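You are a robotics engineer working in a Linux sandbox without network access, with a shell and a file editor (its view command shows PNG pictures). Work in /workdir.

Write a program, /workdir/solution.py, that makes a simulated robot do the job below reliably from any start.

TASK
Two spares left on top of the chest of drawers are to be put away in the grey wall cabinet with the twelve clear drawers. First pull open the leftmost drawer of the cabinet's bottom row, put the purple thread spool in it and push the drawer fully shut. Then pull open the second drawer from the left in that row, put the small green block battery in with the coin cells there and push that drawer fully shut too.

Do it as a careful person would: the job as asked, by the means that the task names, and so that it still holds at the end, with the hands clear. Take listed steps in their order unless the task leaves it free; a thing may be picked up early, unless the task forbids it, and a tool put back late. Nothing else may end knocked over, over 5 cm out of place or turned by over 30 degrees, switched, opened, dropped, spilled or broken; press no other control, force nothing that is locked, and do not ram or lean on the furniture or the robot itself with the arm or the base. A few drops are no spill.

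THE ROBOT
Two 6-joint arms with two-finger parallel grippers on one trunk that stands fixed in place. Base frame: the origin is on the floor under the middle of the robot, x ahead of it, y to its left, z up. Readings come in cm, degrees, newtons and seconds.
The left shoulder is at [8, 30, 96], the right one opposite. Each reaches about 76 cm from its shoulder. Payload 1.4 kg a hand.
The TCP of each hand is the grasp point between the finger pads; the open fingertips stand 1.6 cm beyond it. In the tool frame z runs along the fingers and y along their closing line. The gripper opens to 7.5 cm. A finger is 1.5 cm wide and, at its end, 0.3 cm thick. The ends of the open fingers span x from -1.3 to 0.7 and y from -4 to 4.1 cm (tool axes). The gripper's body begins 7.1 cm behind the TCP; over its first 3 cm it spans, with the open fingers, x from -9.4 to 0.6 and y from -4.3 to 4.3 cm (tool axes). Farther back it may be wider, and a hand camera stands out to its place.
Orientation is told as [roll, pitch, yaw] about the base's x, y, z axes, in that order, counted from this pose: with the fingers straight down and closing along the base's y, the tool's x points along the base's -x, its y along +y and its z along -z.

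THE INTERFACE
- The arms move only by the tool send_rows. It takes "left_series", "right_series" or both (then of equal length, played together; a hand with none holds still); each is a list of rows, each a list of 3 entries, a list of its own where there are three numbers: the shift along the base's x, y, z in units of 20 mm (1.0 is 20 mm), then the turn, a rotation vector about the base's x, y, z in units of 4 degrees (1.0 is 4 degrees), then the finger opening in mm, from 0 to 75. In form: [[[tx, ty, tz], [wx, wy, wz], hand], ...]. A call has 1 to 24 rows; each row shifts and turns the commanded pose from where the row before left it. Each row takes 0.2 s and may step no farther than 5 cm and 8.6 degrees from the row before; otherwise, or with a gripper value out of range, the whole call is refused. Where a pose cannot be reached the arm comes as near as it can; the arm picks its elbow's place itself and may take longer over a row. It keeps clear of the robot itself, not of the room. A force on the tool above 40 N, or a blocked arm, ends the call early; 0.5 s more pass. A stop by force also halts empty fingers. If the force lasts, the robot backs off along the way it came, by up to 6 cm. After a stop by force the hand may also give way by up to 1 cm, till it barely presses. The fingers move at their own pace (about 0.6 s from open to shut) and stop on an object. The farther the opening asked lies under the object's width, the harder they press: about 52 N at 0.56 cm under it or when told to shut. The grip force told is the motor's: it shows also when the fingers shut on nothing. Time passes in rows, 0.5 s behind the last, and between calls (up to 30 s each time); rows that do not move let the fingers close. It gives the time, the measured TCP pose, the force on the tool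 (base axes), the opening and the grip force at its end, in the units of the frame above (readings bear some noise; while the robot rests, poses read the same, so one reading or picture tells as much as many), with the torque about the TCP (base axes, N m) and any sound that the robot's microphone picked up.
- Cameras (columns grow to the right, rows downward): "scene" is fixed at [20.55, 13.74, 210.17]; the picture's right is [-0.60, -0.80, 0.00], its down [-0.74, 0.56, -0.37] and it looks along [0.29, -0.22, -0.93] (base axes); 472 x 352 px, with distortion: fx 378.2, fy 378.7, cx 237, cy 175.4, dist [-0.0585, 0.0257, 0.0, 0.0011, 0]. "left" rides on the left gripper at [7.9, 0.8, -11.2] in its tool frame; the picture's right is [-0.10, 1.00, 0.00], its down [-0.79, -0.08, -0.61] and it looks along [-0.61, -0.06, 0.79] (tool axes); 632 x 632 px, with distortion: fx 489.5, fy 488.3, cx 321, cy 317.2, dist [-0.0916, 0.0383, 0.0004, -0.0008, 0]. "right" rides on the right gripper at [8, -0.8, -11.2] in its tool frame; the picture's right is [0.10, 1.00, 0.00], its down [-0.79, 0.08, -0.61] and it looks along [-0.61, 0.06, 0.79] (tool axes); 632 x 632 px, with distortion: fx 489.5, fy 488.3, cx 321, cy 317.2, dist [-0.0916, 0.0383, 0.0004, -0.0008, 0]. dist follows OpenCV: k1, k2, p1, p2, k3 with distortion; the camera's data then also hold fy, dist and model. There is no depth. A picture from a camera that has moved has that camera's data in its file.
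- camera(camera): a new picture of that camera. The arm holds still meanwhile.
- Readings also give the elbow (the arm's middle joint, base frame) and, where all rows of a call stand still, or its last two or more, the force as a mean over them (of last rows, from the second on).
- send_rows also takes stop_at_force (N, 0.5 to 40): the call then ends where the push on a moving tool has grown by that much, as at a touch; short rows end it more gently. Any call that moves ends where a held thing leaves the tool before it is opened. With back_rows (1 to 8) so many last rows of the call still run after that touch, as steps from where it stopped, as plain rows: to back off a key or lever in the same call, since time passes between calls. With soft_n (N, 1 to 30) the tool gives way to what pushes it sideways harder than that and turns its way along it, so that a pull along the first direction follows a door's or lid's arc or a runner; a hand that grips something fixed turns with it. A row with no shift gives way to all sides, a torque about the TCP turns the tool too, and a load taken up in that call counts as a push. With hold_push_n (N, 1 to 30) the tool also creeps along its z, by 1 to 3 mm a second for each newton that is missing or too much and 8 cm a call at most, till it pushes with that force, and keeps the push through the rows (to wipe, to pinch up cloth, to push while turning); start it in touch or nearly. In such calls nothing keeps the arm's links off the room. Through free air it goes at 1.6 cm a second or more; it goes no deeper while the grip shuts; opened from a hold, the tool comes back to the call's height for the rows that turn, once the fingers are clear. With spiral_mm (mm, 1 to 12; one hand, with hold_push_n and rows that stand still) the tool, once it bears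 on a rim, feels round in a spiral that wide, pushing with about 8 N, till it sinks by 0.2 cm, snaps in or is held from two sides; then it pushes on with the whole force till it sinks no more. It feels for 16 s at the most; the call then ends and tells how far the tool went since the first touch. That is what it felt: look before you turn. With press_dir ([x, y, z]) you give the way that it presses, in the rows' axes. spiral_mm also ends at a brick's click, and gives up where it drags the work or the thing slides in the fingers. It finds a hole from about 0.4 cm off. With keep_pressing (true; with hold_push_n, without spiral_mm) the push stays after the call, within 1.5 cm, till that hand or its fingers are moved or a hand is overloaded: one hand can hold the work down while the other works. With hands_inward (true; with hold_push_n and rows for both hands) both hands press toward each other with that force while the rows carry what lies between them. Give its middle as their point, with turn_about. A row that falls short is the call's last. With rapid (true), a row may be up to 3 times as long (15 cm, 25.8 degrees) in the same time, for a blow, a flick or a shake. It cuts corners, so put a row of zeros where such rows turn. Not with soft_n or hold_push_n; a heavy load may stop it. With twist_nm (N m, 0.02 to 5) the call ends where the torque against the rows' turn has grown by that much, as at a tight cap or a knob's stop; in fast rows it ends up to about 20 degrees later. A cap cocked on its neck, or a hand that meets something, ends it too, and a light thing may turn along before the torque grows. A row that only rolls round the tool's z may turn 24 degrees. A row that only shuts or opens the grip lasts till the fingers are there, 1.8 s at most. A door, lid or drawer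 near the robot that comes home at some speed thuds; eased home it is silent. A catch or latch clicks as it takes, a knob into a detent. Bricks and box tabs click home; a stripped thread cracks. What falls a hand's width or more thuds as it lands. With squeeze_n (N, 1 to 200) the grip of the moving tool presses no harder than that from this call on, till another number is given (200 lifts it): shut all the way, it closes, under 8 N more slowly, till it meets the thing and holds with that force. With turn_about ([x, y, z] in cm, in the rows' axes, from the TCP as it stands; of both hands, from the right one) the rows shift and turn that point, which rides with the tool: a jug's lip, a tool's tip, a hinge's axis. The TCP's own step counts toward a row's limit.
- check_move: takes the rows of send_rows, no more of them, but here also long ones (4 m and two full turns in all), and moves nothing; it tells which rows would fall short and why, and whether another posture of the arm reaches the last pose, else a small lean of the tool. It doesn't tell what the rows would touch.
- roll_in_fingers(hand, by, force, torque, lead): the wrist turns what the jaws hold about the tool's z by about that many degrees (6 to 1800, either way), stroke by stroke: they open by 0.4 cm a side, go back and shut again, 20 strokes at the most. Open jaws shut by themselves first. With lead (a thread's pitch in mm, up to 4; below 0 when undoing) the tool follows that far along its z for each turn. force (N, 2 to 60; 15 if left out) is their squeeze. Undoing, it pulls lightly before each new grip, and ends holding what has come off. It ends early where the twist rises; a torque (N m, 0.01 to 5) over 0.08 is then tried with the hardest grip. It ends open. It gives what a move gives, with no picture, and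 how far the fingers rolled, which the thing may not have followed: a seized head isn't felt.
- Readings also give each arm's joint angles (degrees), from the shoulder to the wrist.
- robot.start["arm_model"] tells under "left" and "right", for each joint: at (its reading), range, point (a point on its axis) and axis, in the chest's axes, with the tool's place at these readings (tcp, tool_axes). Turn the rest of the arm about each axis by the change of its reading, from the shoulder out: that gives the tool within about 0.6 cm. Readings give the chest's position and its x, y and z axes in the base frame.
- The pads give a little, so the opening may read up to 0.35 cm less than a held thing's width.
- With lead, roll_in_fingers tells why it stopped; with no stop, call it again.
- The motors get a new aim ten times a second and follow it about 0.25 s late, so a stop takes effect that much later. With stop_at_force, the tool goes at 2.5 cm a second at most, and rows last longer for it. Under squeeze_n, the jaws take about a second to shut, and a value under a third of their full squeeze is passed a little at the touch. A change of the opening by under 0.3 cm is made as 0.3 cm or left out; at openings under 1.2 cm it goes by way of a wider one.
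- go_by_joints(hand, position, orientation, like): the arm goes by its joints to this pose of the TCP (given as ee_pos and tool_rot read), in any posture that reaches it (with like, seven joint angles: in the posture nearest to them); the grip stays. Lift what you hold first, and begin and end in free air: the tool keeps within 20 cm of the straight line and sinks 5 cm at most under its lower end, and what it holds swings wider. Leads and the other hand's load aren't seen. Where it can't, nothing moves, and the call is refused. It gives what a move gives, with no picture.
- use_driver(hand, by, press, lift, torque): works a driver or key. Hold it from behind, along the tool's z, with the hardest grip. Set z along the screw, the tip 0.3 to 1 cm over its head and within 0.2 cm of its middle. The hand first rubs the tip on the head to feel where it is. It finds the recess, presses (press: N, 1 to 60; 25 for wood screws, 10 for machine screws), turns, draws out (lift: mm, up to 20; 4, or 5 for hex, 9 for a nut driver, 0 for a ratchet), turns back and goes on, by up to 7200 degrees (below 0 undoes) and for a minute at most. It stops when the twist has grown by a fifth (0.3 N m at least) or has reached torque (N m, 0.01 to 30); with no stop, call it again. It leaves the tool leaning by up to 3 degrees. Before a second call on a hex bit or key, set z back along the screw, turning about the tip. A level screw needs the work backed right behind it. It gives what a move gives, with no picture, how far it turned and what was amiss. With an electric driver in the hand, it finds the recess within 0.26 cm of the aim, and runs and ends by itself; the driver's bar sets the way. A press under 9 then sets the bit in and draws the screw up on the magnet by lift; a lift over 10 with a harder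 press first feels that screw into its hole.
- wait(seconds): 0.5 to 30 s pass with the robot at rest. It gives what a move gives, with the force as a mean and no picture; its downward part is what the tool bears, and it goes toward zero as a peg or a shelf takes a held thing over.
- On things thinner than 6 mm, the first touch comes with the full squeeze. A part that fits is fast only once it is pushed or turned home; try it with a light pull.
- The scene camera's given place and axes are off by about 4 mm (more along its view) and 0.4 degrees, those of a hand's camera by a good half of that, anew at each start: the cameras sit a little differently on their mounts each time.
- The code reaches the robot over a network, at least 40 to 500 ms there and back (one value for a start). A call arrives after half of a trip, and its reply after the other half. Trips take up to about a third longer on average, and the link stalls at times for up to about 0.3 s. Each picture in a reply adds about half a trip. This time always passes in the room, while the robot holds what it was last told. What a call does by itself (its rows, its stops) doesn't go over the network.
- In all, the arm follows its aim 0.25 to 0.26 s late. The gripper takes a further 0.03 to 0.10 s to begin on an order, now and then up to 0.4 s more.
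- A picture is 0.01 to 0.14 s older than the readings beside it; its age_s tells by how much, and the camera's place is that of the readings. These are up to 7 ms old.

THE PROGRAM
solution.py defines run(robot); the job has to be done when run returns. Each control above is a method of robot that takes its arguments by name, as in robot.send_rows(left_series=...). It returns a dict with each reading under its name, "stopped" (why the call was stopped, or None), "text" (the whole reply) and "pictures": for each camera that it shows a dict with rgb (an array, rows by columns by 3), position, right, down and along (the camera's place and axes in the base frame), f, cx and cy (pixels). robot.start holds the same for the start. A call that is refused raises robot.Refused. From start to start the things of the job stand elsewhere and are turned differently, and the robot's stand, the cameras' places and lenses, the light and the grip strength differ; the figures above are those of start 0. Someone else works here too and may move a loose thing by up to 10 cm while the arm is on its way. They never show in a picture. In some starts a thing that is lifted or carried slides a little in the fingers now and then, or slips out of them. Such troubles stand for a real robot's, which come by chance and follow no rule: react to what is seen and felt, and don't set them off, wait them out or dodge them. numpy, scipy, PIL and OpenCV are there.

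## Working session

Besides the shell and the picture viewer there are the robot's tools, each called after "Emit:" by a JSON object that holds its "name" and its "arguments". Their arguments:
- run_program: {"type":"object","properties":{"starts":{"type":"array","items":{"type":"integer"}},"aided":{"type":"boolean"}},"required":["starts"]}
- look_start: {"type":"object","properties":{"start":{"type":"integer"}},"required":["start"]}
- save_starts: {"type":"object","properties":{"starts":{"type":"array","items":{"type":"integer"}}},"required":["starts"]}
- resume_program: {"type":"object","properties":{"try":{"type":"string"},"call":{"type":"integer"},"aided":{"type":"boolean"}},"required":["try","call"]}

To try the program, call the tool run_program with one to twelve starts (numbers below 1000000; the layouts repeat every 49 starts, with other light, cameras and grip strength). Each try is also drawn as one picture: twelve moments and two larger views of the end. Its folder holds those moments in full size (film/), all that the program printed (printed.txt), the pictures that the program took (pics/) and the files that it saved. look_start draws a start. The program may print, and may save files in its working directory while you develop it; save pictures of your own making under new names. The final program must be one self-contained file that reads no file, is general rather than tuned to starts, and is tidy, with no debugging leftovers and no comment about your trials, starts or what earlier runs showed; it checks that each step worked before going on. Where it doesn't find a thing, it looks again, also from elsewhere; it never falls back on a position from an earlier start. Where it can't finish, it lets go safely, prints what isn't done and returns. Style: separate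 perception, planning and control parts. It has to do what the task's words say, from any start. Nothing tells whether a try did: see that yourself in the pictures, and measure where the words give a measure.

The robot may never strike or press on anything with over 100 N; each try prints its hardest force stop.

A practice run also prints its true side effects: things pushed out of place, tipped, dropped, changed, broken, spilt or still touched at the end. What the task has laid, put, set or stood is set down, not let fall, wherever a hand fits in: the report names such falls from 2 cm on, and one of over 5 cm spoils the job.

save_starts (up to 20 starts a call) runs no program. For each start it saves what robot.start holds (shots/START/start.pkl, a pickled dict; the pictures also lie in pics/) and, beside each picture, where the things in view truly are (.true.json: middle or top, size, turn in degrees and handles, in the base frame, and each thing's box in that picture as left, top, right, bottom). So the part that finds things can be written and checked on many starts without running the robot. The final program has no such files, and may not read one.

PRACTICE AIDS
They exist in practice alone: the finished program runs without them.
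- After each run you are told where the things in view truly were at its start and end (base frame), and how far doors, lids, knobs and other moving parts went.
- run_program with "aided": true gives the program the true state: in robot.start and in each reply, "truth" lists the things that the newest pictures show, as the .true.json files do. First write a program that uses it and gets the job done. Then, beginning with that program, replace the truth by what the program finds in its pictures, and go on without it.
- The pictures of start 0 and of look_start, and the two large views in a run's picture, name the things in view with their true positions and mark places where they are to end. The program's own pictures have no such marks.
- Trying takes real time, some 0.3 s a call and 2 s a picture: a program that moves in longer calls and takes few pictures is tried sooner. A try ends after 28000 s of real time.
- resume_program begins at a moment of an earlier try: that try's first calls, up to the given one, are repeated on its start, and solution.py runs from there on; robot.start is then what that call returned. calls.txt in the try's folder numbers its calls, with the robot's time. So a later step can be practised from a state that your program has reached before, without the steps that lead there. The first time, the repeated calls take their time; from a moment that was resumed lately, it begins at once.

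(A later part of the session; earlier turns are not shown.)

View /workdir/dev/z.png

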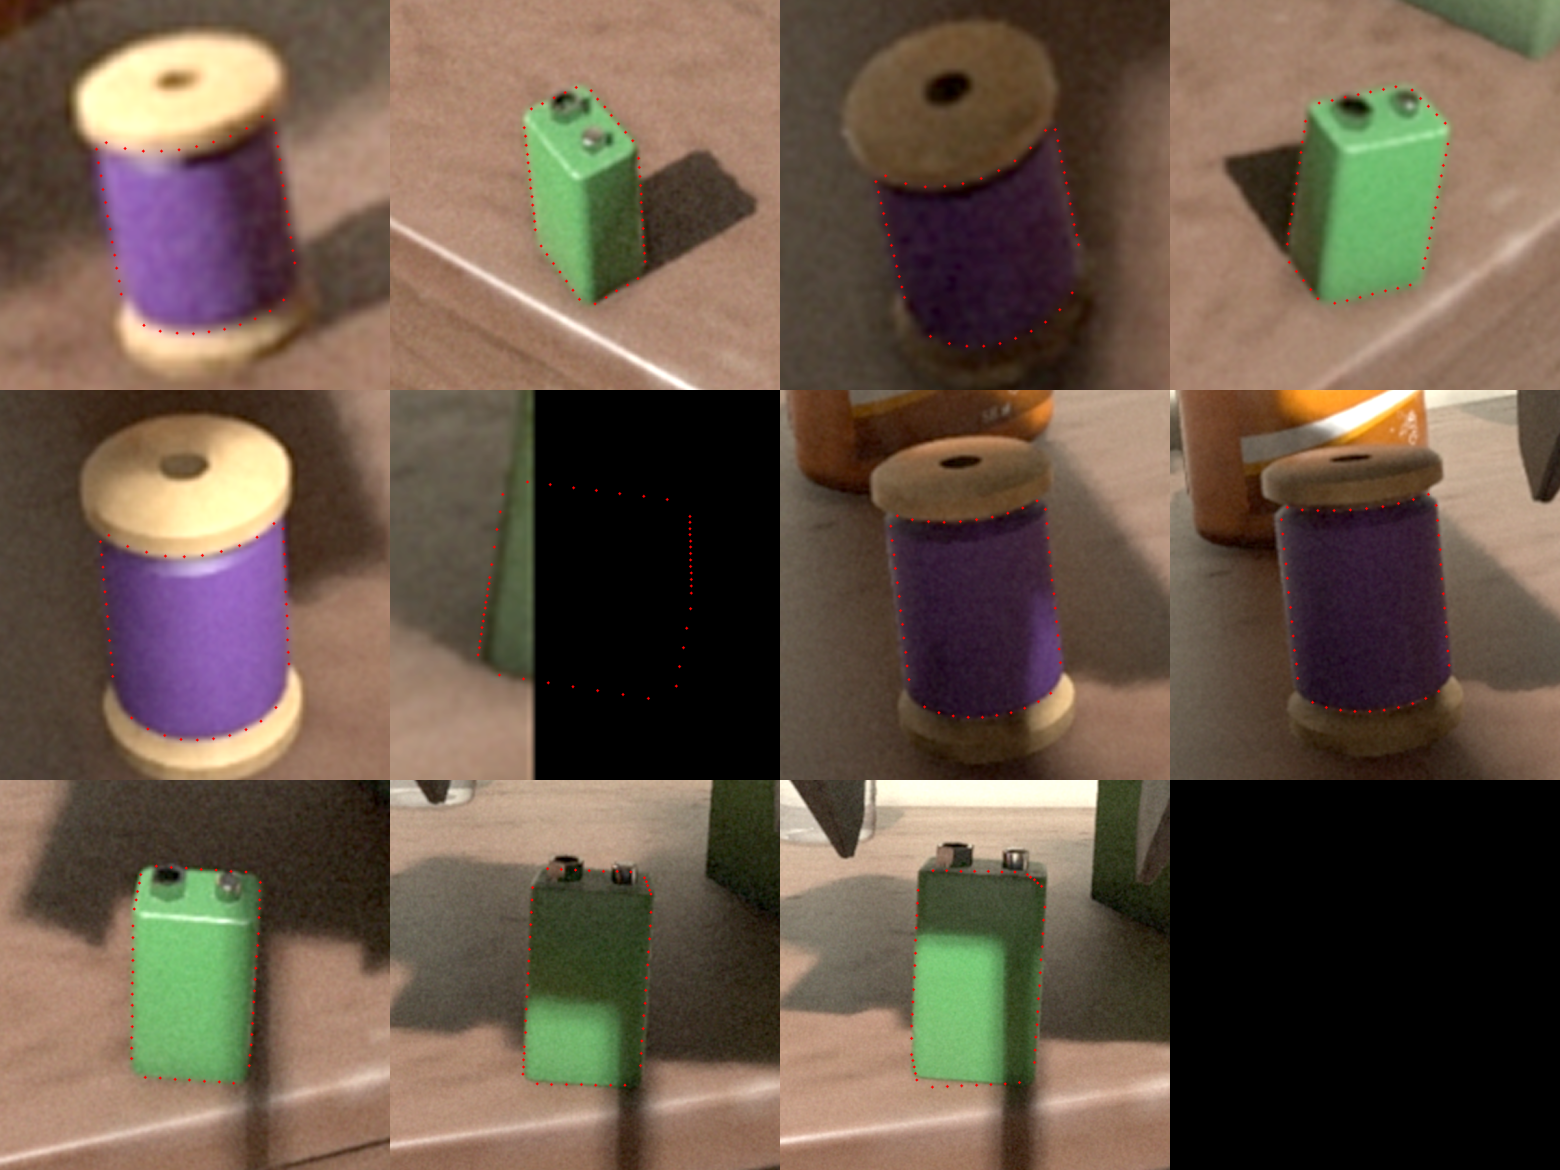

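```bash
cd /workdir && ls -la . src dev runs && cat src/a_geometry.py
```

```text
.:
total 64
drwxr-xr-x  9 agent agent  4096 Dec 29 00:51 .
drwxr-xr-x 22 root  root   4096 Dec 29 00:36 ..
drwxr-xr-x  2 agent agent  4096 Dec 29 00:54 __pycache__
drwxr-xr-x  2 agent agent  4096 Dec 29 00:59 dev
drwxr-xr-x  2 agent agent  4096 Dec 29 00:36 pics
drwxr-xr-x  7 agent agent  4096 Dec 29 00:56 runs
drwxr-xr-x 42 agent agent  4096 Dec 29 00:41 shots
-rw-r--r--  1 agent agent 21750 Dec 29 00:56 solution.py
drwxr-xr-x  2 agent agent  4096 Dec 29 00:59 src
drwxr-xr-x  3 agent agent  4096 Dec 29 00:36 start0

dev:
total 10496
drwxr-xr-x 2 agent agent    4096 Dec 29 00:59 .
drwxr-xr-x 9 agent agent    4096 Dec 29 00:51 ..
-rw-r--r-- 1 agent agent     902 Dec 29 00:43 e1.py
-rw-r--r-- 1 agent agent    2729 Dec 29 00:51 e2.py
-rw-r--r-- 1 agent agent    2558 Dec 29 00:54 e3.py
-rw-r--r-- 1 agent agent    1451 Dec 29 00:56 e4.py
-rw-r--r-- 1 agent agent    1979 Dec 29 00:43 lib0.py
-rw-r--r-- 1 agent agent    1226 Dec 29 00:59 logs.py
-rw-r--r-- 1 agent agent 3050128 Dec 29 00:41 m0.png
-rw-r--r-- 1 agent agent 3011709 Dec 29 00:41 m1.png
-rw-r--r-- 1 agent agent 2816808 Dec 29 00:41 m2.png
-rw-r--r-- 1 agent agent     868 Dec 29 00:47 t1.py
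-rw-r--r-- 1 agent agent    2011 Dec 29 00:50 t2.py
-rw-r--r-- 1 agent agent     649 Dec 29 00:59 t3.py
-rw-r--r-- 1 agent agent     801 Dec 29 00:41 tab.py
-rw-r--r-- 1 agent agent 1812138 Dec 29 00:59 z.png

runs:
total 28
drwxr-xr-x 7 agent agent 4096 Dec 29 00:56 .
drwxr-xr-x 9 agent agent 4096 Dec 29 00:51 ..
drwxr-xr-x 3 agent agent 4096 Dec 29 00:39 002_start1
drwxr-xr-x 4 agent agent 4096 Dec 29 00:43 004_start0
drwxr-xr-x 4 agent agent 4096 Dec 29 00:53 005_start0
drwxr-xr-x 4 agent agent 4096 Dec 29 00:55 006_start0
drwxr-xr-x 4 agent agent 4096 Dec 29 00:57 007_start0

src:
total 44
drwxr-xr-x 2 agent agent 4096 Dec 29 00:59 .
drwxr-xr-x 9 agent agent 4096 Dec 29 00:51 ..
-rw-r--r-- 1 agent agent 7674 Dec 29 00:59 a_geometry.py
-rw-r--r-- 1 agent agent 7516 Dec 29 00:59 b_cabinet.py
-rw-r--r-- 1 agent agent 8520 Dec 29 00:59 c_items.py
-rw-r--r-- 1 agent agent 6078 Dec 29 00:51 e_control.py
import numpy as np
import cv2
from scipy import ndimage
from scipy.optimize import least_squares
from scipy.spatial.transform import Rotation


# ======================================================================================
# Geometry: poses (4 x 4, cm), cameras and the arms' kinematics
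# ======================================================================================

FINGERS_DOWN = np.diag([-1.0, 1.0, -1.0])
UP = np.array([0.0, 0.0, 1.0])


def pose(position=(0, 0, 0), rotation=None):
    T = np.eye(4)
    T[:3, 3] = position
    if rotation is not None:
        T[:3, :3] = rotation
    return T


def inverse(T):
    return pose(-T[:3, :3].T @ T[:3, 3], T[:3, :3].T)


def apply(T, points):
    return np.asarray(points, float) @ T[:3, :3].T + T[:3, 3]


def shifted(T, shift):
    return pose(T[:3, 3] + shift, T[:3, :3])


def turn(vector):
    """The rotation matrix of a rotation vector in degrees."""
    return cv2.Rodrigues(np.radians(np.asarray(vector, float)))[0]


def turn_of(R):
    return Rotation.from_matrix(R).as_rotvec(degrees=True)


def unit(v):
    return np.asarray(v, float) / np.linalg.norm(v)


def wrap(angle, period=360.0):
    return (angle + period / 2) % period - period / 2


def aim(dip, heading=0.0, roll=0.0):
    """Tool axes with the fingers `dip` degrees under the level, rolled about themselves."""
    return turn([0, 0, heading]) @ turn([0, dip - 90, 0]) @ FINGERS_DOWN @ turn([0, 0, roll])


def between(A, B, share):
    R = turn(share * turn_of(B[:3, :3] @ A[:3, :3].T)) @ A[:3, :3]
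    return pose(A[:3, 3] + share * (B[:3, 3] - A[:3, 3]), R)


def apart(A, B):
    """The distance (cm) and the angle (degrees) between two poses."""
    return (np.linalg.norm(B[:3, 3] - A[:3, 3]),
            np.linalg.norm(turn_of(B[:3, :3] @ A[:3, :3].T)))


def line_of_poses(A, B, step, step_turn):
    distance, angle = apart(A, B)
    n = int(max(1, np.ceil(distance / step), np.ceil(angle / step_turn)))
    return [between(A, B, (i + 1) / n) for i in range(n)]


class View:
    """A picture with its lens and the pose of its camera."""

    def __init__(self, picture):
        self.rgb = np.ascontiguousarray(picture["rgb"], np.uint8)
        self.focal = np.array([picture["f"], picture.get("fy", picture["f"])], float)
        self.centre = np.array([picture["cx"], picture["cy"]], float)
        self.dist = np.array(picture.get("dist", np.zeros(5)), float)
        axes = np.column_stack([picture["right"], picture["down"], picture["along"]])
        self.told = pose(picture["position"], Rotation.from_matrix(axes).as_matrix())
        self.pose = self.told
        self.free = np.ones(self.rgb.shape[:2], bool)
        self.soft = cv2.GaussianBlur(self.rgb.astype(np.float32), (0, 0), 0.7)
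        self.log_grey = np.log(self.soft.mean(axis=2) + 6.0)

    def project(self, points, camera=None):
        """Pixels of points; those behind or far beside the lens land outside the picture."""
        local = apply(inverse(self.pose if camera is None else camera), points)
        depth = np.maximum(local[..., 2], 1e-3)
        x, y = np.clip(local[..., 0] / depth, -2, 2), np.clip(local[..., 1] / depth, -2, 2)
        k1, k2, p1, p2, k3 = self.dist
        r2 = np.minimum(x * x + y * y, 1.5)
        radial = 1 + r2 * (k1 + r2 * (k2 + r2 * k3))
        u = x * radial + 2 * p1 * x * y + p2 * (r2 + 2 * x * x)
        v = y * radial + p1 * (r2 + 2 * y * y) + 2 * p2 * x * y
        return np.stack([u, v], -1) * self.focal + self.centre

    def rays(self, pixels):
        pixels = np.asarray(pixels, float)
        plain = ((pixels - self.centre) / self.focal).reshape(-1, 1, 2)
        xy = cv2.undistortPoints(plain, np.eye(3), self.dist)[:, 0]
        rays = np.column_stack([xy, np.ones(len(xy))]) @ self.pose[:3, :3].T
        rays /= np.linalg.norm(rays, axis=1, keepdims=True)
        return rays.reshape(pixels.shape[:-1] + (3,))

    def on_level(self, pixels, height):
        rays = self.rays(pixels)
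        return self.pose[:3, 3] + rays * ((height - self.pose[2, 3]) / rays[..., 2:])

    def sample(self, image, pixels):
        return ndimage.map_coordinates(image, [pixels[..., 1], pixels[..., 0]], order=1,
                                       mode="nearest")

    def shows(self, pixels):
        """Which pixels lie in the picture and are not behind the gripper."""
        rows, columns = self.free.shape
        u, v = np.rint(pixels[..., 0]).astype(int), np.rint(pixels[..., 1]).astype(int)
        inside = (u >= 1) & (u < columns - 1) & (v >= 1) & (v < rows - 1)
        return inside & self.free[np.clip(v, 0, rows - 1), np.clip(u, 0, columns - 1)]


class Kinematics:
    """One arm: a turntable, three pitch joints, a wrist yaw and a roll."""

    MOVING = [0, 1, 3, 4, 5, 6]

    def __init__(self, model, chest):
        pick = lambda key: np.array(model[key], float)[self.MOVING]
        self.at, self.range = pick("at"), pick("range")
        self.points = apply(chest, pick("point"))
        self.axes = np.array([unit(a) for a in pick("axis")]) @ chest[:3, :3].T
        tool_axes = Rotation.from_matrix(np.array(model["tool_axes"]).T).as_matrix()
        self.tool = chest @ pose(model["tcp"], tool_axes)
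        self.side = -np.sign(self.axes[0, 2])
        tool, points, _ = self.forward([0, 0, 90, 0, 90, 0])
        self.foot = points[0, :2]
        self.shoulder = np.array([points[1, 0] - points[0, 0], points[1, 2]])
        upper, fore = points[2] - points[1], points[3] - points[2]
        self.upper, self.fore = np.linalg.norm(upper), np.linalg.norm(fore)
        self.crook = np.degrees(np.arctan2(fore[2], fore[0]))
        self.neck = points[4, 0] - points[3, 0]
        self.wrist = apply(inverse(tool), [points[4, 0], points[3, 1], points[3, 2]])

    def forward(self, angles):
        """The tool's pose, with a point on each joint's axis and these axes."""
        T, points, axes = np.eye(4), [], []
        for point, axis, angle in zip(self.points, self.axes, np.asarray(angles) - self.at):
            points.append(apply(T, point))
            axes.append(T[:3, :3] @ axis)
            R = turn(axis * angle)
            T = T @ pose(point - R @ point, R)
        return T @ self.tool, np.array(points), np.array(axes)

    def solve(self, T, spare=0.5, margin=3.0):
        """Joint angles for a tool pose, or None if it lacks `spare` cm or `margin` degrees."""
        wrist = apply(T, self.wrist)
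        out = np.append(unit(wrist[:2] - self.foot), 0.0)
        across = np.cross(UP, out)
        z = T[:3, 2]
        neck = unit([z @ out, z[2]])
        reach = np.array([(wrist[:2] - self.foot) @ out[:2], wrist[2]])
        reach = reach - self.neck * neck - self.shoulder
        span = np.linalg.norm(reach)
        if not 8.0 < span < self.upper + self.fore - spare:
            return None
        lean = np.arccos((self.upper ** 2 + span ** 2 - self.fore ** 2) / (2 * self.upper * span))
        bend = np.arccos((span ** 2 - self.upper ** 2 - self.fore ** 2) / (2 * self.upper * self.fore))
        shoulder = np.degrees(np.arctan2(*reach) - lean)
        elbow = np.degrees(bend) + self.crook
        pitch = wrap(np.degrees(np.arctan2(*neck)) - shoulder - elbow)
        under = neck[1] * out - neck[0] * UP
        roll = np.degrees(np.arctan2(-T[:3, 1] @ under, T[:3, 0] @ under))
        angles = np.array([-self.side * np.degrees(np.arctan2(out[1], out[0])), shoulder, elbow, pitch,
                           90 + self.side * np.degrees(np.arcsin(z @ across)), -self.side * roll])
        inside = (angles > self.range[:, 0] + margin) & (angles < self.range[:, 1] - margin)
        return angles if inside.all() else None
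```

```bash
cd /workdir && cat src/b_cabinet.py src/c_items.py
```

```text
# ======================================================================================
# Perception: fitting a model's edges to a picture
# ======================================================================================

def nudged(T, change):
    """A pose turned about its origin by change[:3] degrees and shifted by change[3:] cm."""
    return pose(T[:3, 3] + change[3:], turn(change[:3]) @ T[:3, :3])


def change_between(A, B):
    return np.concatenate([turn_of(B[:3, :3] @ A[:3, :3].T), B[:3, 3] - A[:3, 3]])


def saturate(value, half):
    return value ** 2 / (value ** 2 + half ** 2)


def ramp(value, low, high):
    return np.clip((value - low) / (high - low), 0, 1)


def strongest_peaks(offsets, strengths, size, count=6):
    filled = np.nan_to_num(strengths)
    peaks = np.where(filled == ndimage.maximum_filter1d(filled, size, axis=1), filled, 0)
    order = np.argsort(-peaks, axis=1)[:, :count]
    return offsets[order], np.take_along_axis(peaks, order, 1)


def fit_to_peaks(places, worth, J, starts, away, slack, widths):
    """Finds pose changes under which each model point (a row of J) meets one of its peaks.

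    The window in which peaks count narrows through `widths`. `away` is the present pose's
    distance from the expected one and `slack` what is allowed of it. For each of the `starts`
    this gives the change, the points' offsets under it and their support."""
    prior = np.diag(1 / np.asarray(slack, float) ** 2)
    support = lambda guess, width: worth * np.exp(-0.5 * ((places - guess[..., None]) / width) ** 2)
    guess = starts
    for width in widths:
        votes = support(guess, width)
        chosen = places[np.arange(len(places)), votes.argmax(-1)]
        weights = votes.max(-1) / width ** 2
        normal = np.einsum("sn,ni,nj->sij", weights, J, J) + prior
        change = np.linalg.solve(normal, ((weights * chosen) @ J - prior @ away)[..., None])[..., 0]
        guess = change @ J.T
    return change, guess, support(guess, 1.7 * widths[-1]).max(-1)


# ======================================================================================
# Perception: the cabinet
# Its frame: the origin lies on the front, where the bottom left cell's lower left bars
# cross; x points into the cabinet, y to the left, z up.
# ======================================================================================

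COLUMNS, ROWS = 4, 3
CELL_WIDTH, CELL_HEIGHT = 9.7, 9.73
BAR, OUTER_BAR = 0.45, 0.8


def bar_pieces():
    """Short pieces of the front's bars: middles, directions along and across, and widths."""
    pieces = []
    thick = (OUTER_BAR - BAR) / 2
    shares = (0.2, 0.5, 0.8)
    for j in range(COLUMNS + 1):
        edge = (j == 0) - (j == COLUMNS)
        for z in (CELL_HEIGHT * (k + s) for k in range(ROWS) for s in shares):
            pieces.append([0, edge * thick - CELL_WIDTH * j, z, 0, 0, 1, 0, 1, 0, OUTER_BAR if edge else BAR])
    for k in range(ROWS + 1):
        edge = k == ROWS
        for y in (-CELL_WIDTH * (j + s) for j in range(COLUMNS) for s in shares):
            pieces.append([0, y, edge * thick + CELL_HEIGHT * k, 0, 1, 0, 0, 0, 1, OUTER_BAR if edge else BAR])
    pieces = np.array(pieces)
    return pieces[:, :3], pieces[:, 3:6], pieces[:, 6:9], pieces[:, 9]


BAR_MIDDLES, BAR_ALONG, BAR_ACROSS, BAR_WIDTHS = bar_pieces()
PROFILE_STEP = 0.04


def across_profiles(view, camera, middles, along, across, offsets, length):
    """Brightness across short straight pieces, as logarithms; NaN where it can't be seen."""
    spread = np.linspace(-length / 2, length / 2, 7)
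    points = (middles[:, None, None] + offsets[None, :, None, None] * across[:, None, None]
              + spread[None, None, :, None] * along[:, None, None])
    pixels = view.project(points, camera)
    profiles = view.sample(view.log_grey, pixels).mean(axis=2)
    return np.where(view.shows(pixels).all(axis=2), profiles, np.nan)


def bar_strengths(view, camera, reach):
    """How much each piece's surroundings look like a bright bar, at offsets across it."""
    pad = int(0.7 / PROFILE_STEP)
    n = int(reach / PROFILE_STEP)
    offsets = np.arange(-n - pad, n + pad + 1) * PROFILE_STEP
    profiles = across_profiles(view, camera, BAR_MIDDLES, BAR_ALONG, BAR_ACROSS, offsets, 2.2)
    light = np.exp(profiles)
    slope = np.zeros_like(light)
    slope[:, 2:-2] = (light[:, 4:] - light[:, :-4]) / (light[:, 4:] + light[:, :-4]) * 2
    index = np.arange(pad, pad + 2 * n + 1)
    half = np.rint(BAR_WIDTHS / 2 / PROFILE_STEP).astype(int)[:, None]
    rise = np.take_along_axis(slope, index - half, 1)
    fall = -np.take_along_axis(slope, index + half, 1)
    y, z = BAR_MIDDLES[:, 1], BAR_MIDDLES[:, 2]
    rise = np.where(((y < -COLUMNS * CELL_WIDTH) | (z == 0))[:, None], np.abs(rise), rise)
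    fall = np.where(((y > 0) | (z > ROWS * CELL_HEIGHT))[:, None], np.abs(fall), fall)
    return offsets[index], np.sqrt(np.maximum(rise, 0) * np.maximum(fall, 0))


def bar_sensitivity(camera):
    """How far each piece seems to move across itself for each unit of `nudged`."""
    def seeming(change):
        moved = nudged(camera, change)
        rays = (BAR_MIDDLES - moved[:3, 3]) @ moved[:3, :3] @ camera[:3, :3].T
        hits = camera[:3, 3] - rays * (camera[0, 3] / rays[:, :1])
        return np.sum((hits - BAR_MIDDLES) * BAR_ACROSS, axis=1)
    return np.column_stack([seeming(0.01 * e) / 0.01 for e in np.eye(6)])


def match_bars(view, camera, expected, slack, reach, seeds, window):
    """One linearised fit of the bars: the camera, its score, the pieces found and those in view."""
    offsets, strengths = bar_strengths(view, camera, reach)
    places, peaks = strongest_peaks(offsets, strengths, 9)
    away = change_between(expected, camera)
    starts = np.array([BAR_ACROSS @ [0, y, z] for y in seeds for z in seeds])
    change, guess, votes = fit_to_peaks(places, saturate(peaks, 0.12), bar_sensitivity(camera), starts,
                                        away, slack, np.geomspace(window, 0.07, 10))
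    index = np.clip(np.rint((guess - offsets[0]) / PROFILE_STEP).astype(int), 0, len(offsets) - 1)
    in_view = np.isfinite(strengths[np.arange(len(places)), index])
    scores = (votes - 0.25 * in_view).sum(1) - 0.25 * np.sum(((change + away) / slack) ** 2, axis=1)
    best = scores.argmax()
    return nudged(camera, change[best]), scores[best], votes[best] > 0.3, in_view[best]


class CabinetFit:
    """Where a picture's camera stands in the cabinet's frame, found from the front's bars."""

    def __init__(self, view, expected, slack_turn, slack_shift, reach):
        slack = np.array([slack_turn] * 3 + [slack_shift] * 3)
        seeds = np.linspace(-1, 1, 2 * int(reach / 1.5) + 1) * (reach - 1.0) * (reach >= 1.5)
        camera = match_bars(view, expected, expected, slack, reach + 1.0, seeds, 0.7)[0]
        for near, window in ((1.2, 0.3), (0.5, 0.12), (0.4, 0.1)):
            camera, score, agree, in_view = match_bars(view, camera, expected, slack, near, [0.0], window)
        self.camera, self.score = camera, score
        self.count, self.share = agree.sum(), agree.sum() / max(in_view.sum(), 1)
        J = bar_sensitivity(camera)[agree]
        self.spread = np.linalg.inv(J.T @ J / 0.06 ** 2 + np.diag(1 / slack ** 2))
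        upright = agree & (BAR_ACROSS[:, 1] == 1)
        self.lines = (len(set(BAR_MIDDLES[upright, 1])), len(set(BAR_MIDDLES[agree & ~upright, 2])))

    def sound(self):
        return self.count >= 12 and self.share >= 0.5 and min(self.lines) >= 2


# ======================================================================================
# Perception: the two spares
# A spare's frame lies in the middle of its body, with z along its length.
# ======================================================================================

def hues(rgb):
    """How much greener than red, and how much bluer than green, colours are."""
    logs = np.log(np.asarray(rgb, np.float32) + 5.0)
    return logs[..., 1] - logs[..., 0], logs[..., 2] - logs[..., 1]


def lying(heading, roll=0.0):
    return turn([0, 0, heading]) @ turn([0, 90, 0]) @ turn([0, 0, roll])


class Spool:
    name = "thread spool"
    half = np.array([1.4, 1.4, 2.15])
    thread_radius, thread_half = 1.25, 1.6
    round = True
    levels = (0.12, 0.3)
    like_surroundings = 0.0

    @staticmethod
    def tint(rgb):
        green, blue = hues(rgb)
        return np.minimum(blue, 0.1 - 1.5 * green)

    @staticmethod
    def postures():
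        return [np.eye(3)] + [lying(heading) for heading in range(0, 180, 30)]

    def outline(self, eye):
        """Points and directions of the purple part's outline as seen from `eye`."""
        facing = np.arctan2(eye[1], eye[0])
        graze = np.arccos(min(self.thread_radius / max(np.hypot(*eye[:2]), 1e-6), 0.99))
        rise = abs(eye[2]) / max(np.hypot(*eye[:2]), 1e-6)
        hidden = min(rise * np.sqrt(self.half[0] ** 2 - self.thread_radius ** 2), self.thread_half)
        points, directions = [], []
        for sign in (-1, 1):
            angle = facing + sign * graze
            span = np.linspace(-self.thread_half + 0.15, self.thread_half - 0.15 - hidden, 12)
            for z in span * (1 if eye[2] > 0 else -1):
                points.append([self.thread_radius * np.cos(angle), self.thread_radius * np.sin(angle), z])
                directions.append(UP)
            radius = self.half[0] - 0.05 if sign * eye[2] > self.thread_half else self.thread_radius
            for angle in facing + np.arcsin(np.linspace(-0.8, 0.8, 10)):
                points.append([radius * np.cos(angle), radius * np.sin(angle), sign * self.thread_half])
                directions.append([-np.sin(angle), np.cos(angle), 0])
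        return np.array(points), np.array(directions)


class Battery:
    name = "block battery"
    half = np.array([1.3, 0.875, 2.25])
    edge_radius = 0.15
    round = False
    levels = (0.05, 0.15, 0.3, 0.45)
    like_surroundings = 0.35

    @staticmethod
    def tint(rgb):
        green, blue = hues(rgb)
        return np.minimum(green + 0.05, -2 * blue)

    @staticmethod
    def postures():
        return ([turn([0, 0, yaw]) for yaw in range(0, 180, 30)]
                + [lying(heading, roll) for heading in range(0, 180, 30) for roll in (0, 90)])

    def outline(self, eye):
        """Points and directions of the body's outline as seen from `eye`."""
        core = self.half - self.edge_radius
        points, directions = [], []
        for axis in range(3):
            a, b = (axis + 1) % 3, (axis + 2) % 3
            for sign_a, sign_b in ((-1, -1), (-1, 1), (1, -1), (1, 1)):
                if (sign_a * eye[a] > core[a]) == (sign_b * eye[b] > core[b]):
                    continue
                corner, direction = np.zeros(3), np.eye(3)[axis]
                corner[a], corner[b] = sign_a * core[a], sign_b * core[b]
                out = unit(np.cross(direction, eye - corner))
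                out *= np.sign(out @ corner)
                for share in np.linspace(-0.85, 0.85, int(6 * self.half[axis])):
                    points.append(corner + self.edge_radius * out + share * core[axis] * direction)
                    directions.append(direction)
        return np.array(points), np.array(directions)


def outline_peaks(view, shape, T, reach):
    """Edges of the spare's colour near its outline: their offsets (cm) and worth, the
    outline's sensitivity to the pose, and which of its points are in view."""
    points, directions = shape.outline(apply(inverse(T), view.pose[:3, 3]))
    pixels = view.project(apply(T, points))
    along = view.project(apply(T, points + 0.05 * directions)) - pixels
    along /= np.linalg.norm(along, axis=1, keepdims=True) + 1e-9
    out = along[:, ::-1] * [1, -1]
    out *= np.sign(np.sum(out * (pixels - pixels.mean(0)), axis=1, keepdims=True))
    scale = view.focal[0] / max(apply(inverse(view.pose), T[:3, 3])[2], 5.0)
    n = int(np.ceil(2 * reach * scale)) + 8
    offsets = np.arange(-n, n + 1) / 2
    spread = np.linspace(-0.12, 0.12, 4) * scale
    grid = (pixels[:, None, None] + offsets[None, :, None, None] * out[:, None, None]
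            + spread[None, None, :, None] * along[:, None, None])
    colour = np.stack([view.sample(view.soft[..., c], grid).mean(2) for c in range(3)], -1)
    inner, outer = colour[:, 6:-10], colour[:, 10:-6]
    step = np.linalg.norm(inner - outer, axis=2) / (np.linalg.norm(inner + outer, axis=2) / 2 + 25)
    places, steps = strongest_peaks(np.arange(step.shape[1]), step, 5, 8)
    tint = shape.tint(ndimage.uniform_filter1d(colour, 5, axis=1))
    inside, outside = np.take_along_axis(tint, places + 2, 1), np.take_along_axis(tint, places + 14, 1)
    distinct = np.maximum(ramp(inside - outside, 0.03, 0.25), shape.like_surroundings)
    offsets = offsets[places + 8]
    in_view = view.shows(pixels) & view.shows(pixels - 4 * out)
    worth = saturate(steps, 0.07) * ramp(inside, -0.02, 0.15) * distinct
    worth *= view.shows(pixels[:, None] + offsets[..., None] * out[:, None])
    J = np.column_stack([np.sum((view.project(apply(nudged(T, 0.01 * e), points)) - pixels) * out, axis=1)
                         for e in np.eye(6)]) / 0.01
    return offsets / scale, worth, J / scale, in_view, scale


class SpareFit:
    """A spare's pose in one picture, from a guess and the slack (degrees, cm) that it has."""

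    def __init__(self, view, shape, guess, slack, reach=0.9):
        T = guess
        for near in (reach, reach / 2, 0.25, 0.2):
            places, worth, J, in_view, scale = outline_peaks(view, shape, T, near)
            fine = max(0.035, 0.8 / scale)
            starts = np.zeros((1, len(J)))
            if near == reach:
                across = [0.5 * reach * (a * view.pose[:3, 0] + b * view.pose[:3, 1])
                          for a in (-1, 0, 1) for b in (-1, 0, 1)]
                starts = np.array(across) @ J[:, 3:].T
            change, _, votes = fit_to_peaks(places, worth, J, starts, change_between(guess, T), slack,
                                            np.geomspace(max(near / 2.5, fine), fine, 6))
            best = votes.sum(1).argmax()
            T = nudged(T, np.clip(change[best], -25, 25))
        self.pose = T
        self.seen = in_view.mean()
        self.score = votes[best][in_view].sum() / max(in_view.sum(), 0.6 * len(in_view))


def half_height(shape, R):
    """How far a spare with these axes reaches above and below its middle."""
    if shape.round:
        return shape.half[2] * abs(R[2, 2]) + shape.half[0] * np.hypot(R[2, 0], R[2, 1])
    return shape.half @ np.abs(R[2])


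def coloured_patches(view, shape, height):
    """Where patches of the spare's colour and about its size would lie at this height."""
    tint = shape.tint(cv2.GaussianBlur(view.soft, (0, 0), 1.2))
    pixels = []
    for level in shape.levels:
        mask = cv2.morphologyEx(((tint > level) & view.free).astype(np.uint8), cv2.MORPH_OPEN, np.ones((3, 3)))
        _, _, stats, middles = cv2.connectedComponentsWithStats(mask)
        for area, middle in zip(stats[1:, cv2.CC_STAT_AREA], middles[1:]):
            if view.rays(middle)[2] > -0.05:
                continue
            depth = apply(inverse(view.pose), view.on_level(middle, height))[2]
            scale = view.focal[0] / depth
            if 1.5 < area / scale ** 2 < 25 and all(np.linalg.norm(middle - p) > 0.5 * scale for p in pixels):
                pixels.append(middle)
    return pixels


def find_spare(view, shape, top, allowed=lambda place: True, height_slack=0.7):
    """The best fit of a spare that stands or lies on a surface at height `top`, or None."""
    fits = []
    for pixel in coloured_patches(view, shape, top + 2):
        if not allowed(view.on_level(pixel, top + 2)):
            continue
        for R in shape.postures():
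            guess = pose(view.on_level(pixel, top + half_height(shape, R)), R)
            fits.append(SpareFit(view, shape, guess, [1, 1, 25, 3, 3, height_slack]))
    return max(fits, key=lambda fit: fit.score, default=None)
```

```bash
cd /workdir && cat src/e_control.py dev/logs.py dev/e4.py
```

```text
# ======================================================================================
# Control: one arm
# ======================================================================================

class Trouble(Exception):
    """A step that did not work."""


FINGER_OUTLINE = np.array([[0.9, 0, 1.5], [0.9, 0.3, 1.5], [-0.4, 0, 1.6], [0.9, 0.9, -1.3], [-5.0, 0, -4.5],
                           [1.2, 0, -7.0], [1.2, 3.0, -6.0], [1.2, 3.0, -7.5], [-5.0, 0, -7.5]])
BODY_OUTLINE = np.array([[0.7, -9, -6.1], [0.7, 9, -6.1], [0.7, 9, -11], [0.7, -9, -11]])


def gripper_mask(view, tool, gap):
    """Which pixels of a hand's picture the gripper leaves free."""
    hidden = np.zeros(view.free.shape, np.uint8)
    finger = FINGER_OUTLINE + [0, gap / 2, 0]
    for part in (finger, finger * [1, -1, 1], BODY_OUTLINE):
        pixels = view.project(apply(tool, part)).astype(np.float32)
        cv2.fillConvexPoly(hidden, np.rint(cv2.convexHull(pixels)).astype(np.int32), 1)
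    return cv2.dilate(hidden, np.ones((13, 13), np.uint8)) == 0


class Arm:
    """Moves one arm. The motors' readings ("told") differ from the true pose of the tool by
    an offset in each joint and a small rest; both are learnt from pictures of the cabinet."""

    def __init__(self, robot, name):
        self.robot, self.name = robot, name
        start = robot.start
        chest = pose(start["chest position"], np.array(start["chest axes"]).T)
        self.kin = Kinematics(start["arm_model"][name], chest)
        self.offsets, self.rest = np.zeros(6), np.eye(4)
        self.note(start)
        self.command, self.opening = self.told, self.gap

    def note(self, reply):
        read = lambda key: np.array(reply[self.name + "_" + key], float)
        axes = Rotation.from_euler("xyz", read("tool_rot"), degrees=True).as_matrix() @ FINGERS_DOWN
        self.told = pose(read("ee_pos"), axes)
        self.force, self.gap = read("ft_force"), float(read("finger_gap"))
        exact = self.kin.solve(self.told, 0.3, -5)
        self.angles = read("joint angles")[Kinematics.MOVING] if exact is None else exact

    @property
    def tool(self):
        """The best estimate of the tool's true pose."""
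        return self.kin.forward(self.angles + self.offsets)[0] @ self.rest

    def angles_for(self, tool):
        """The readings at which the tool truly has this pose."""
        angles = self.kin.solve(tool @ inverse(self.rest), 0.02, -3)
        if angles is None:
            raise Trouble(f"a pose is out of the {self.name} arm's reach")
        return np.clip(angles - self.offsets, self.kin.range[:, 0] + 1, self.kin.range[:, 1] - 1)

    def told_for(self, tool):
        return self.kin.forward(self.angles_for(tool))[0]

    def play(self, poses, hold=0, **options):
        """Leads the command through told poses. Gives the reason of a stop, or None."""
        poses = list(poses)
        rows = []
        for before, after in zip([self.command] + poses, poses):
            rows.append([((after[:3, 3] - before[:3, 3]) / 2).tolist(),
                         (turn_of(after[:3, :3] @ before[:3, :3].T) / 4).tolist(), 10 * self.opening])
        rows += [[[0, 0, 0], [0, 0, 0], 10 * self.opening]] * hold
        for first in range(0, len(rows), 24):
            reply = self.robot.send_rows(**{self.name + "_series": rows[first:first + 24]}, **options)
            self.note(reply)
            self.text = reply["text"]
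            if reply["stopped"]:
                self.command = self.told
                return reply["stopped"]
        self.command = poses[-1] if poses else self.command
        if apart(self.command, self.told)[0] > 3.0:
            self.command = self.told
        return None

    def line(self, tool, step=1.5, hold=0, **options):
        """Takes the tool straight to a pose, by `step` cm a row."""
        return self.play(line_of_poses(self.command, self.told_for(tool), step, 5.0), hold, **options)

    def settle(self, tool, tolerance=0.12, tries=4):
        """Works off what the soft joints lack of a pose."""
        target = self.told_for(tool)
        for _ in range(tries):
            distance, angle = apart(self.told, target)
            if distance < tolerance and angle < 1.0:
                break
            lack = turn_of(target[:3, :3] @ self.told[:3, :3].T)
            beyond = pose(self.command[:3, 3] + 0.8 * (target[:3, 3] - self.told[:3, 3]),
                          turn(0.6 * lack) @ self.command[:3, :3])
            if apart(beyond, target)[0] > 1.5 or self.kin.solve(beyond, 0.03, 0.5) is None:
                break
            self.play(line_of_poses(self.command, beyond, 0.6, 3.0))

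    def swing(self, angles, step=3.0):
        """Goes by the joints through the given readings, easing in and out."""
        start = self.kin.solve(self.command, 0.0, -5)
        corners = np.array([self.angles if start is None else start] + list(angles))
        fine = np.vstack([np.linspace(a, b, 40, endpoint=False) for a, b in zip(corners, corners[1:])]
                         + [corners[-1:]])
        poses = [self.kin.forward(q)[0] for q in fine]
        cost = [max(d / step, a / 7.0) for d, a in map(apart, poses, poses[1:])]
        along = np.concatenate([[0], np.cumsum(cost)])
        speeds = np.ones(int(np.ceil(along[-1])) + 2)
        speeds[[0, -1]] = 0.5
        marks = np.cumsum(speeds) / speeds.sum() * along[-1]
        path = np.column_stack([np.interp(marks, along, joint) for joint in fine.T])
        return self.play([self.kin.forward(q)[0] for q in path])

    def grip(self, opening, rows=4, **options):
        self.opening = opening
        return self.play([], rows, **options)

    def look(self):
        """A picture of the hand's camera, placed by the best estimate of the tool's pose."""
        view = View(self.robot.camera(camera=self.name)["pictures"][self.name])
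        view.mount = inverse(self.told) @ view.told
        view.angles = self.angles
        view.pose = self.tool @ view.mount
        view.free = gripper_mask(view, self.tool, self.gap)
        return view
import pickle,numpy as np,cv2
def load(path):
    out=[]
    for t,n,rgb,f,c,d,told,mount,ang,g in pickle.load(open(path,'rb')):
        v=View(dict(rgb=rgb,f=f[0],fy=f[1],cx=c[0],cy=c[1],dist=d,position=told[:3,3],right=told[:3,0],down=told[:3,1],along=told[:3,2]))
        v.tag,v.name,v.mount,v.angles,v.gap=t,n,mount,ang,g
        out.append(v)
    return out
def show(ims,cols=3,gain=1.25,path='/workdir/dev/z.png',scale=1):
    ims=[np.clip((i[...,::-1]/255)**0.75*gain*255,0,255).astype(np.uint8) for i in ims]
    while len(ims)%cols: ims.append(ims[0]*0)
    m=np.vstack([np.hstack(ims[i:i+cols]) for i in range(0,len(ims),cols)])
    cv2.imwrite(path,cv2.resize(m,None,fx=scale,fy=scale,interpolation=cv2.INTER_AREA if scale<1 else cv2.INTER_CUBIC))
def draw(v,shape,T,k=3,size=200):
    c=v.project(T[:3,3]); pts=v.project(apply(T,shape.outline(apply(inverse(T),v.pose[:3,3]))[0]))
    k=600/max(np.ptp(pts,axis=0).max()*1.8,30)
    M=np.array([[-k,0,300+k*c[0]],[0,-k,300+k*c[1]]])
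    im=cv2.warpAffine(v.rgb,M,(600,600),flags=cv2.INTER_CUBIC)
    for p in pts: cv2.circle(im,tuple(np.rint(M@[*p,1]).astype(int).tolist()),2,(255,0,0),-1)
    return im
np.set_printoptions(precision=2,suppress=True,linewidth=200)
import pickle
np.set_printoptions(precision=2,suppress=True,linewidth=200)
LOG=[]
def run(robot):
    try: run2(robot)
    finally: pickle.dump([(t,n,v.rgb,v.focal,v.centre,v.dist,v.told,v.mount,v.angles,g) for t,n,v,g in LOG],open('log.pkl','wb'))
def run2(robot):
    T={t['name']:t for t in robot.start['truth']}
    A={n:Arm(robot,n) for n in('left','right')}
    def see(a,tag):
        v=a.look(); LOG.append((tag,a.name,v,a.gap))
    for n,sg in(('right',-1),('left',1)):
        a=A[n]
        a.line(shifted(a.tool,[-3,0,10]),2.5)
        a.swing([a.angles_for(pose([28,sg*24,118],aim(10,-sg*25,0)))]); see(a,'cab')
        a.swing([a.angles_for(pose([30,sg*16,110],aim(62,-sg*25,0)))]); see(a,'survey')
        a.swing([a.angles_for(pose([26,sg*28,110],aim(40,-sg*25,0)))])
    for n,name,hd in(('left','thread spool',-20),('right','block battery',-22)):
        a=A[n];o=A['right' if n=='left' else 'left']
        p=np.array(T[name]['centre'])+[0,0,2.5]
        R=aim(42,hd);z=R[:,2]
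        a.opening=6
        a.swing([a.angles_for(pose(p-9*z+[0,0,3],aim(55,hd)))]);see(a,'far')
        a.line(pose(p-5*z,R));see(a,'near')
        a.line(pose(p-1*z,R));see(a,'at')
        if n=='left':
            o.swing([o.angles_for(pose([30,-18,104],aim(40,85)))]);see(o,'side')
            o.swing([o.angles_for(pose([26,-28,110],aim(40,25)))])
        a.line(pose(p-9*z,R))
        a.swing([a.angles_for(pose([26,a.kin.side*28,110],aim(40,0)))])
```

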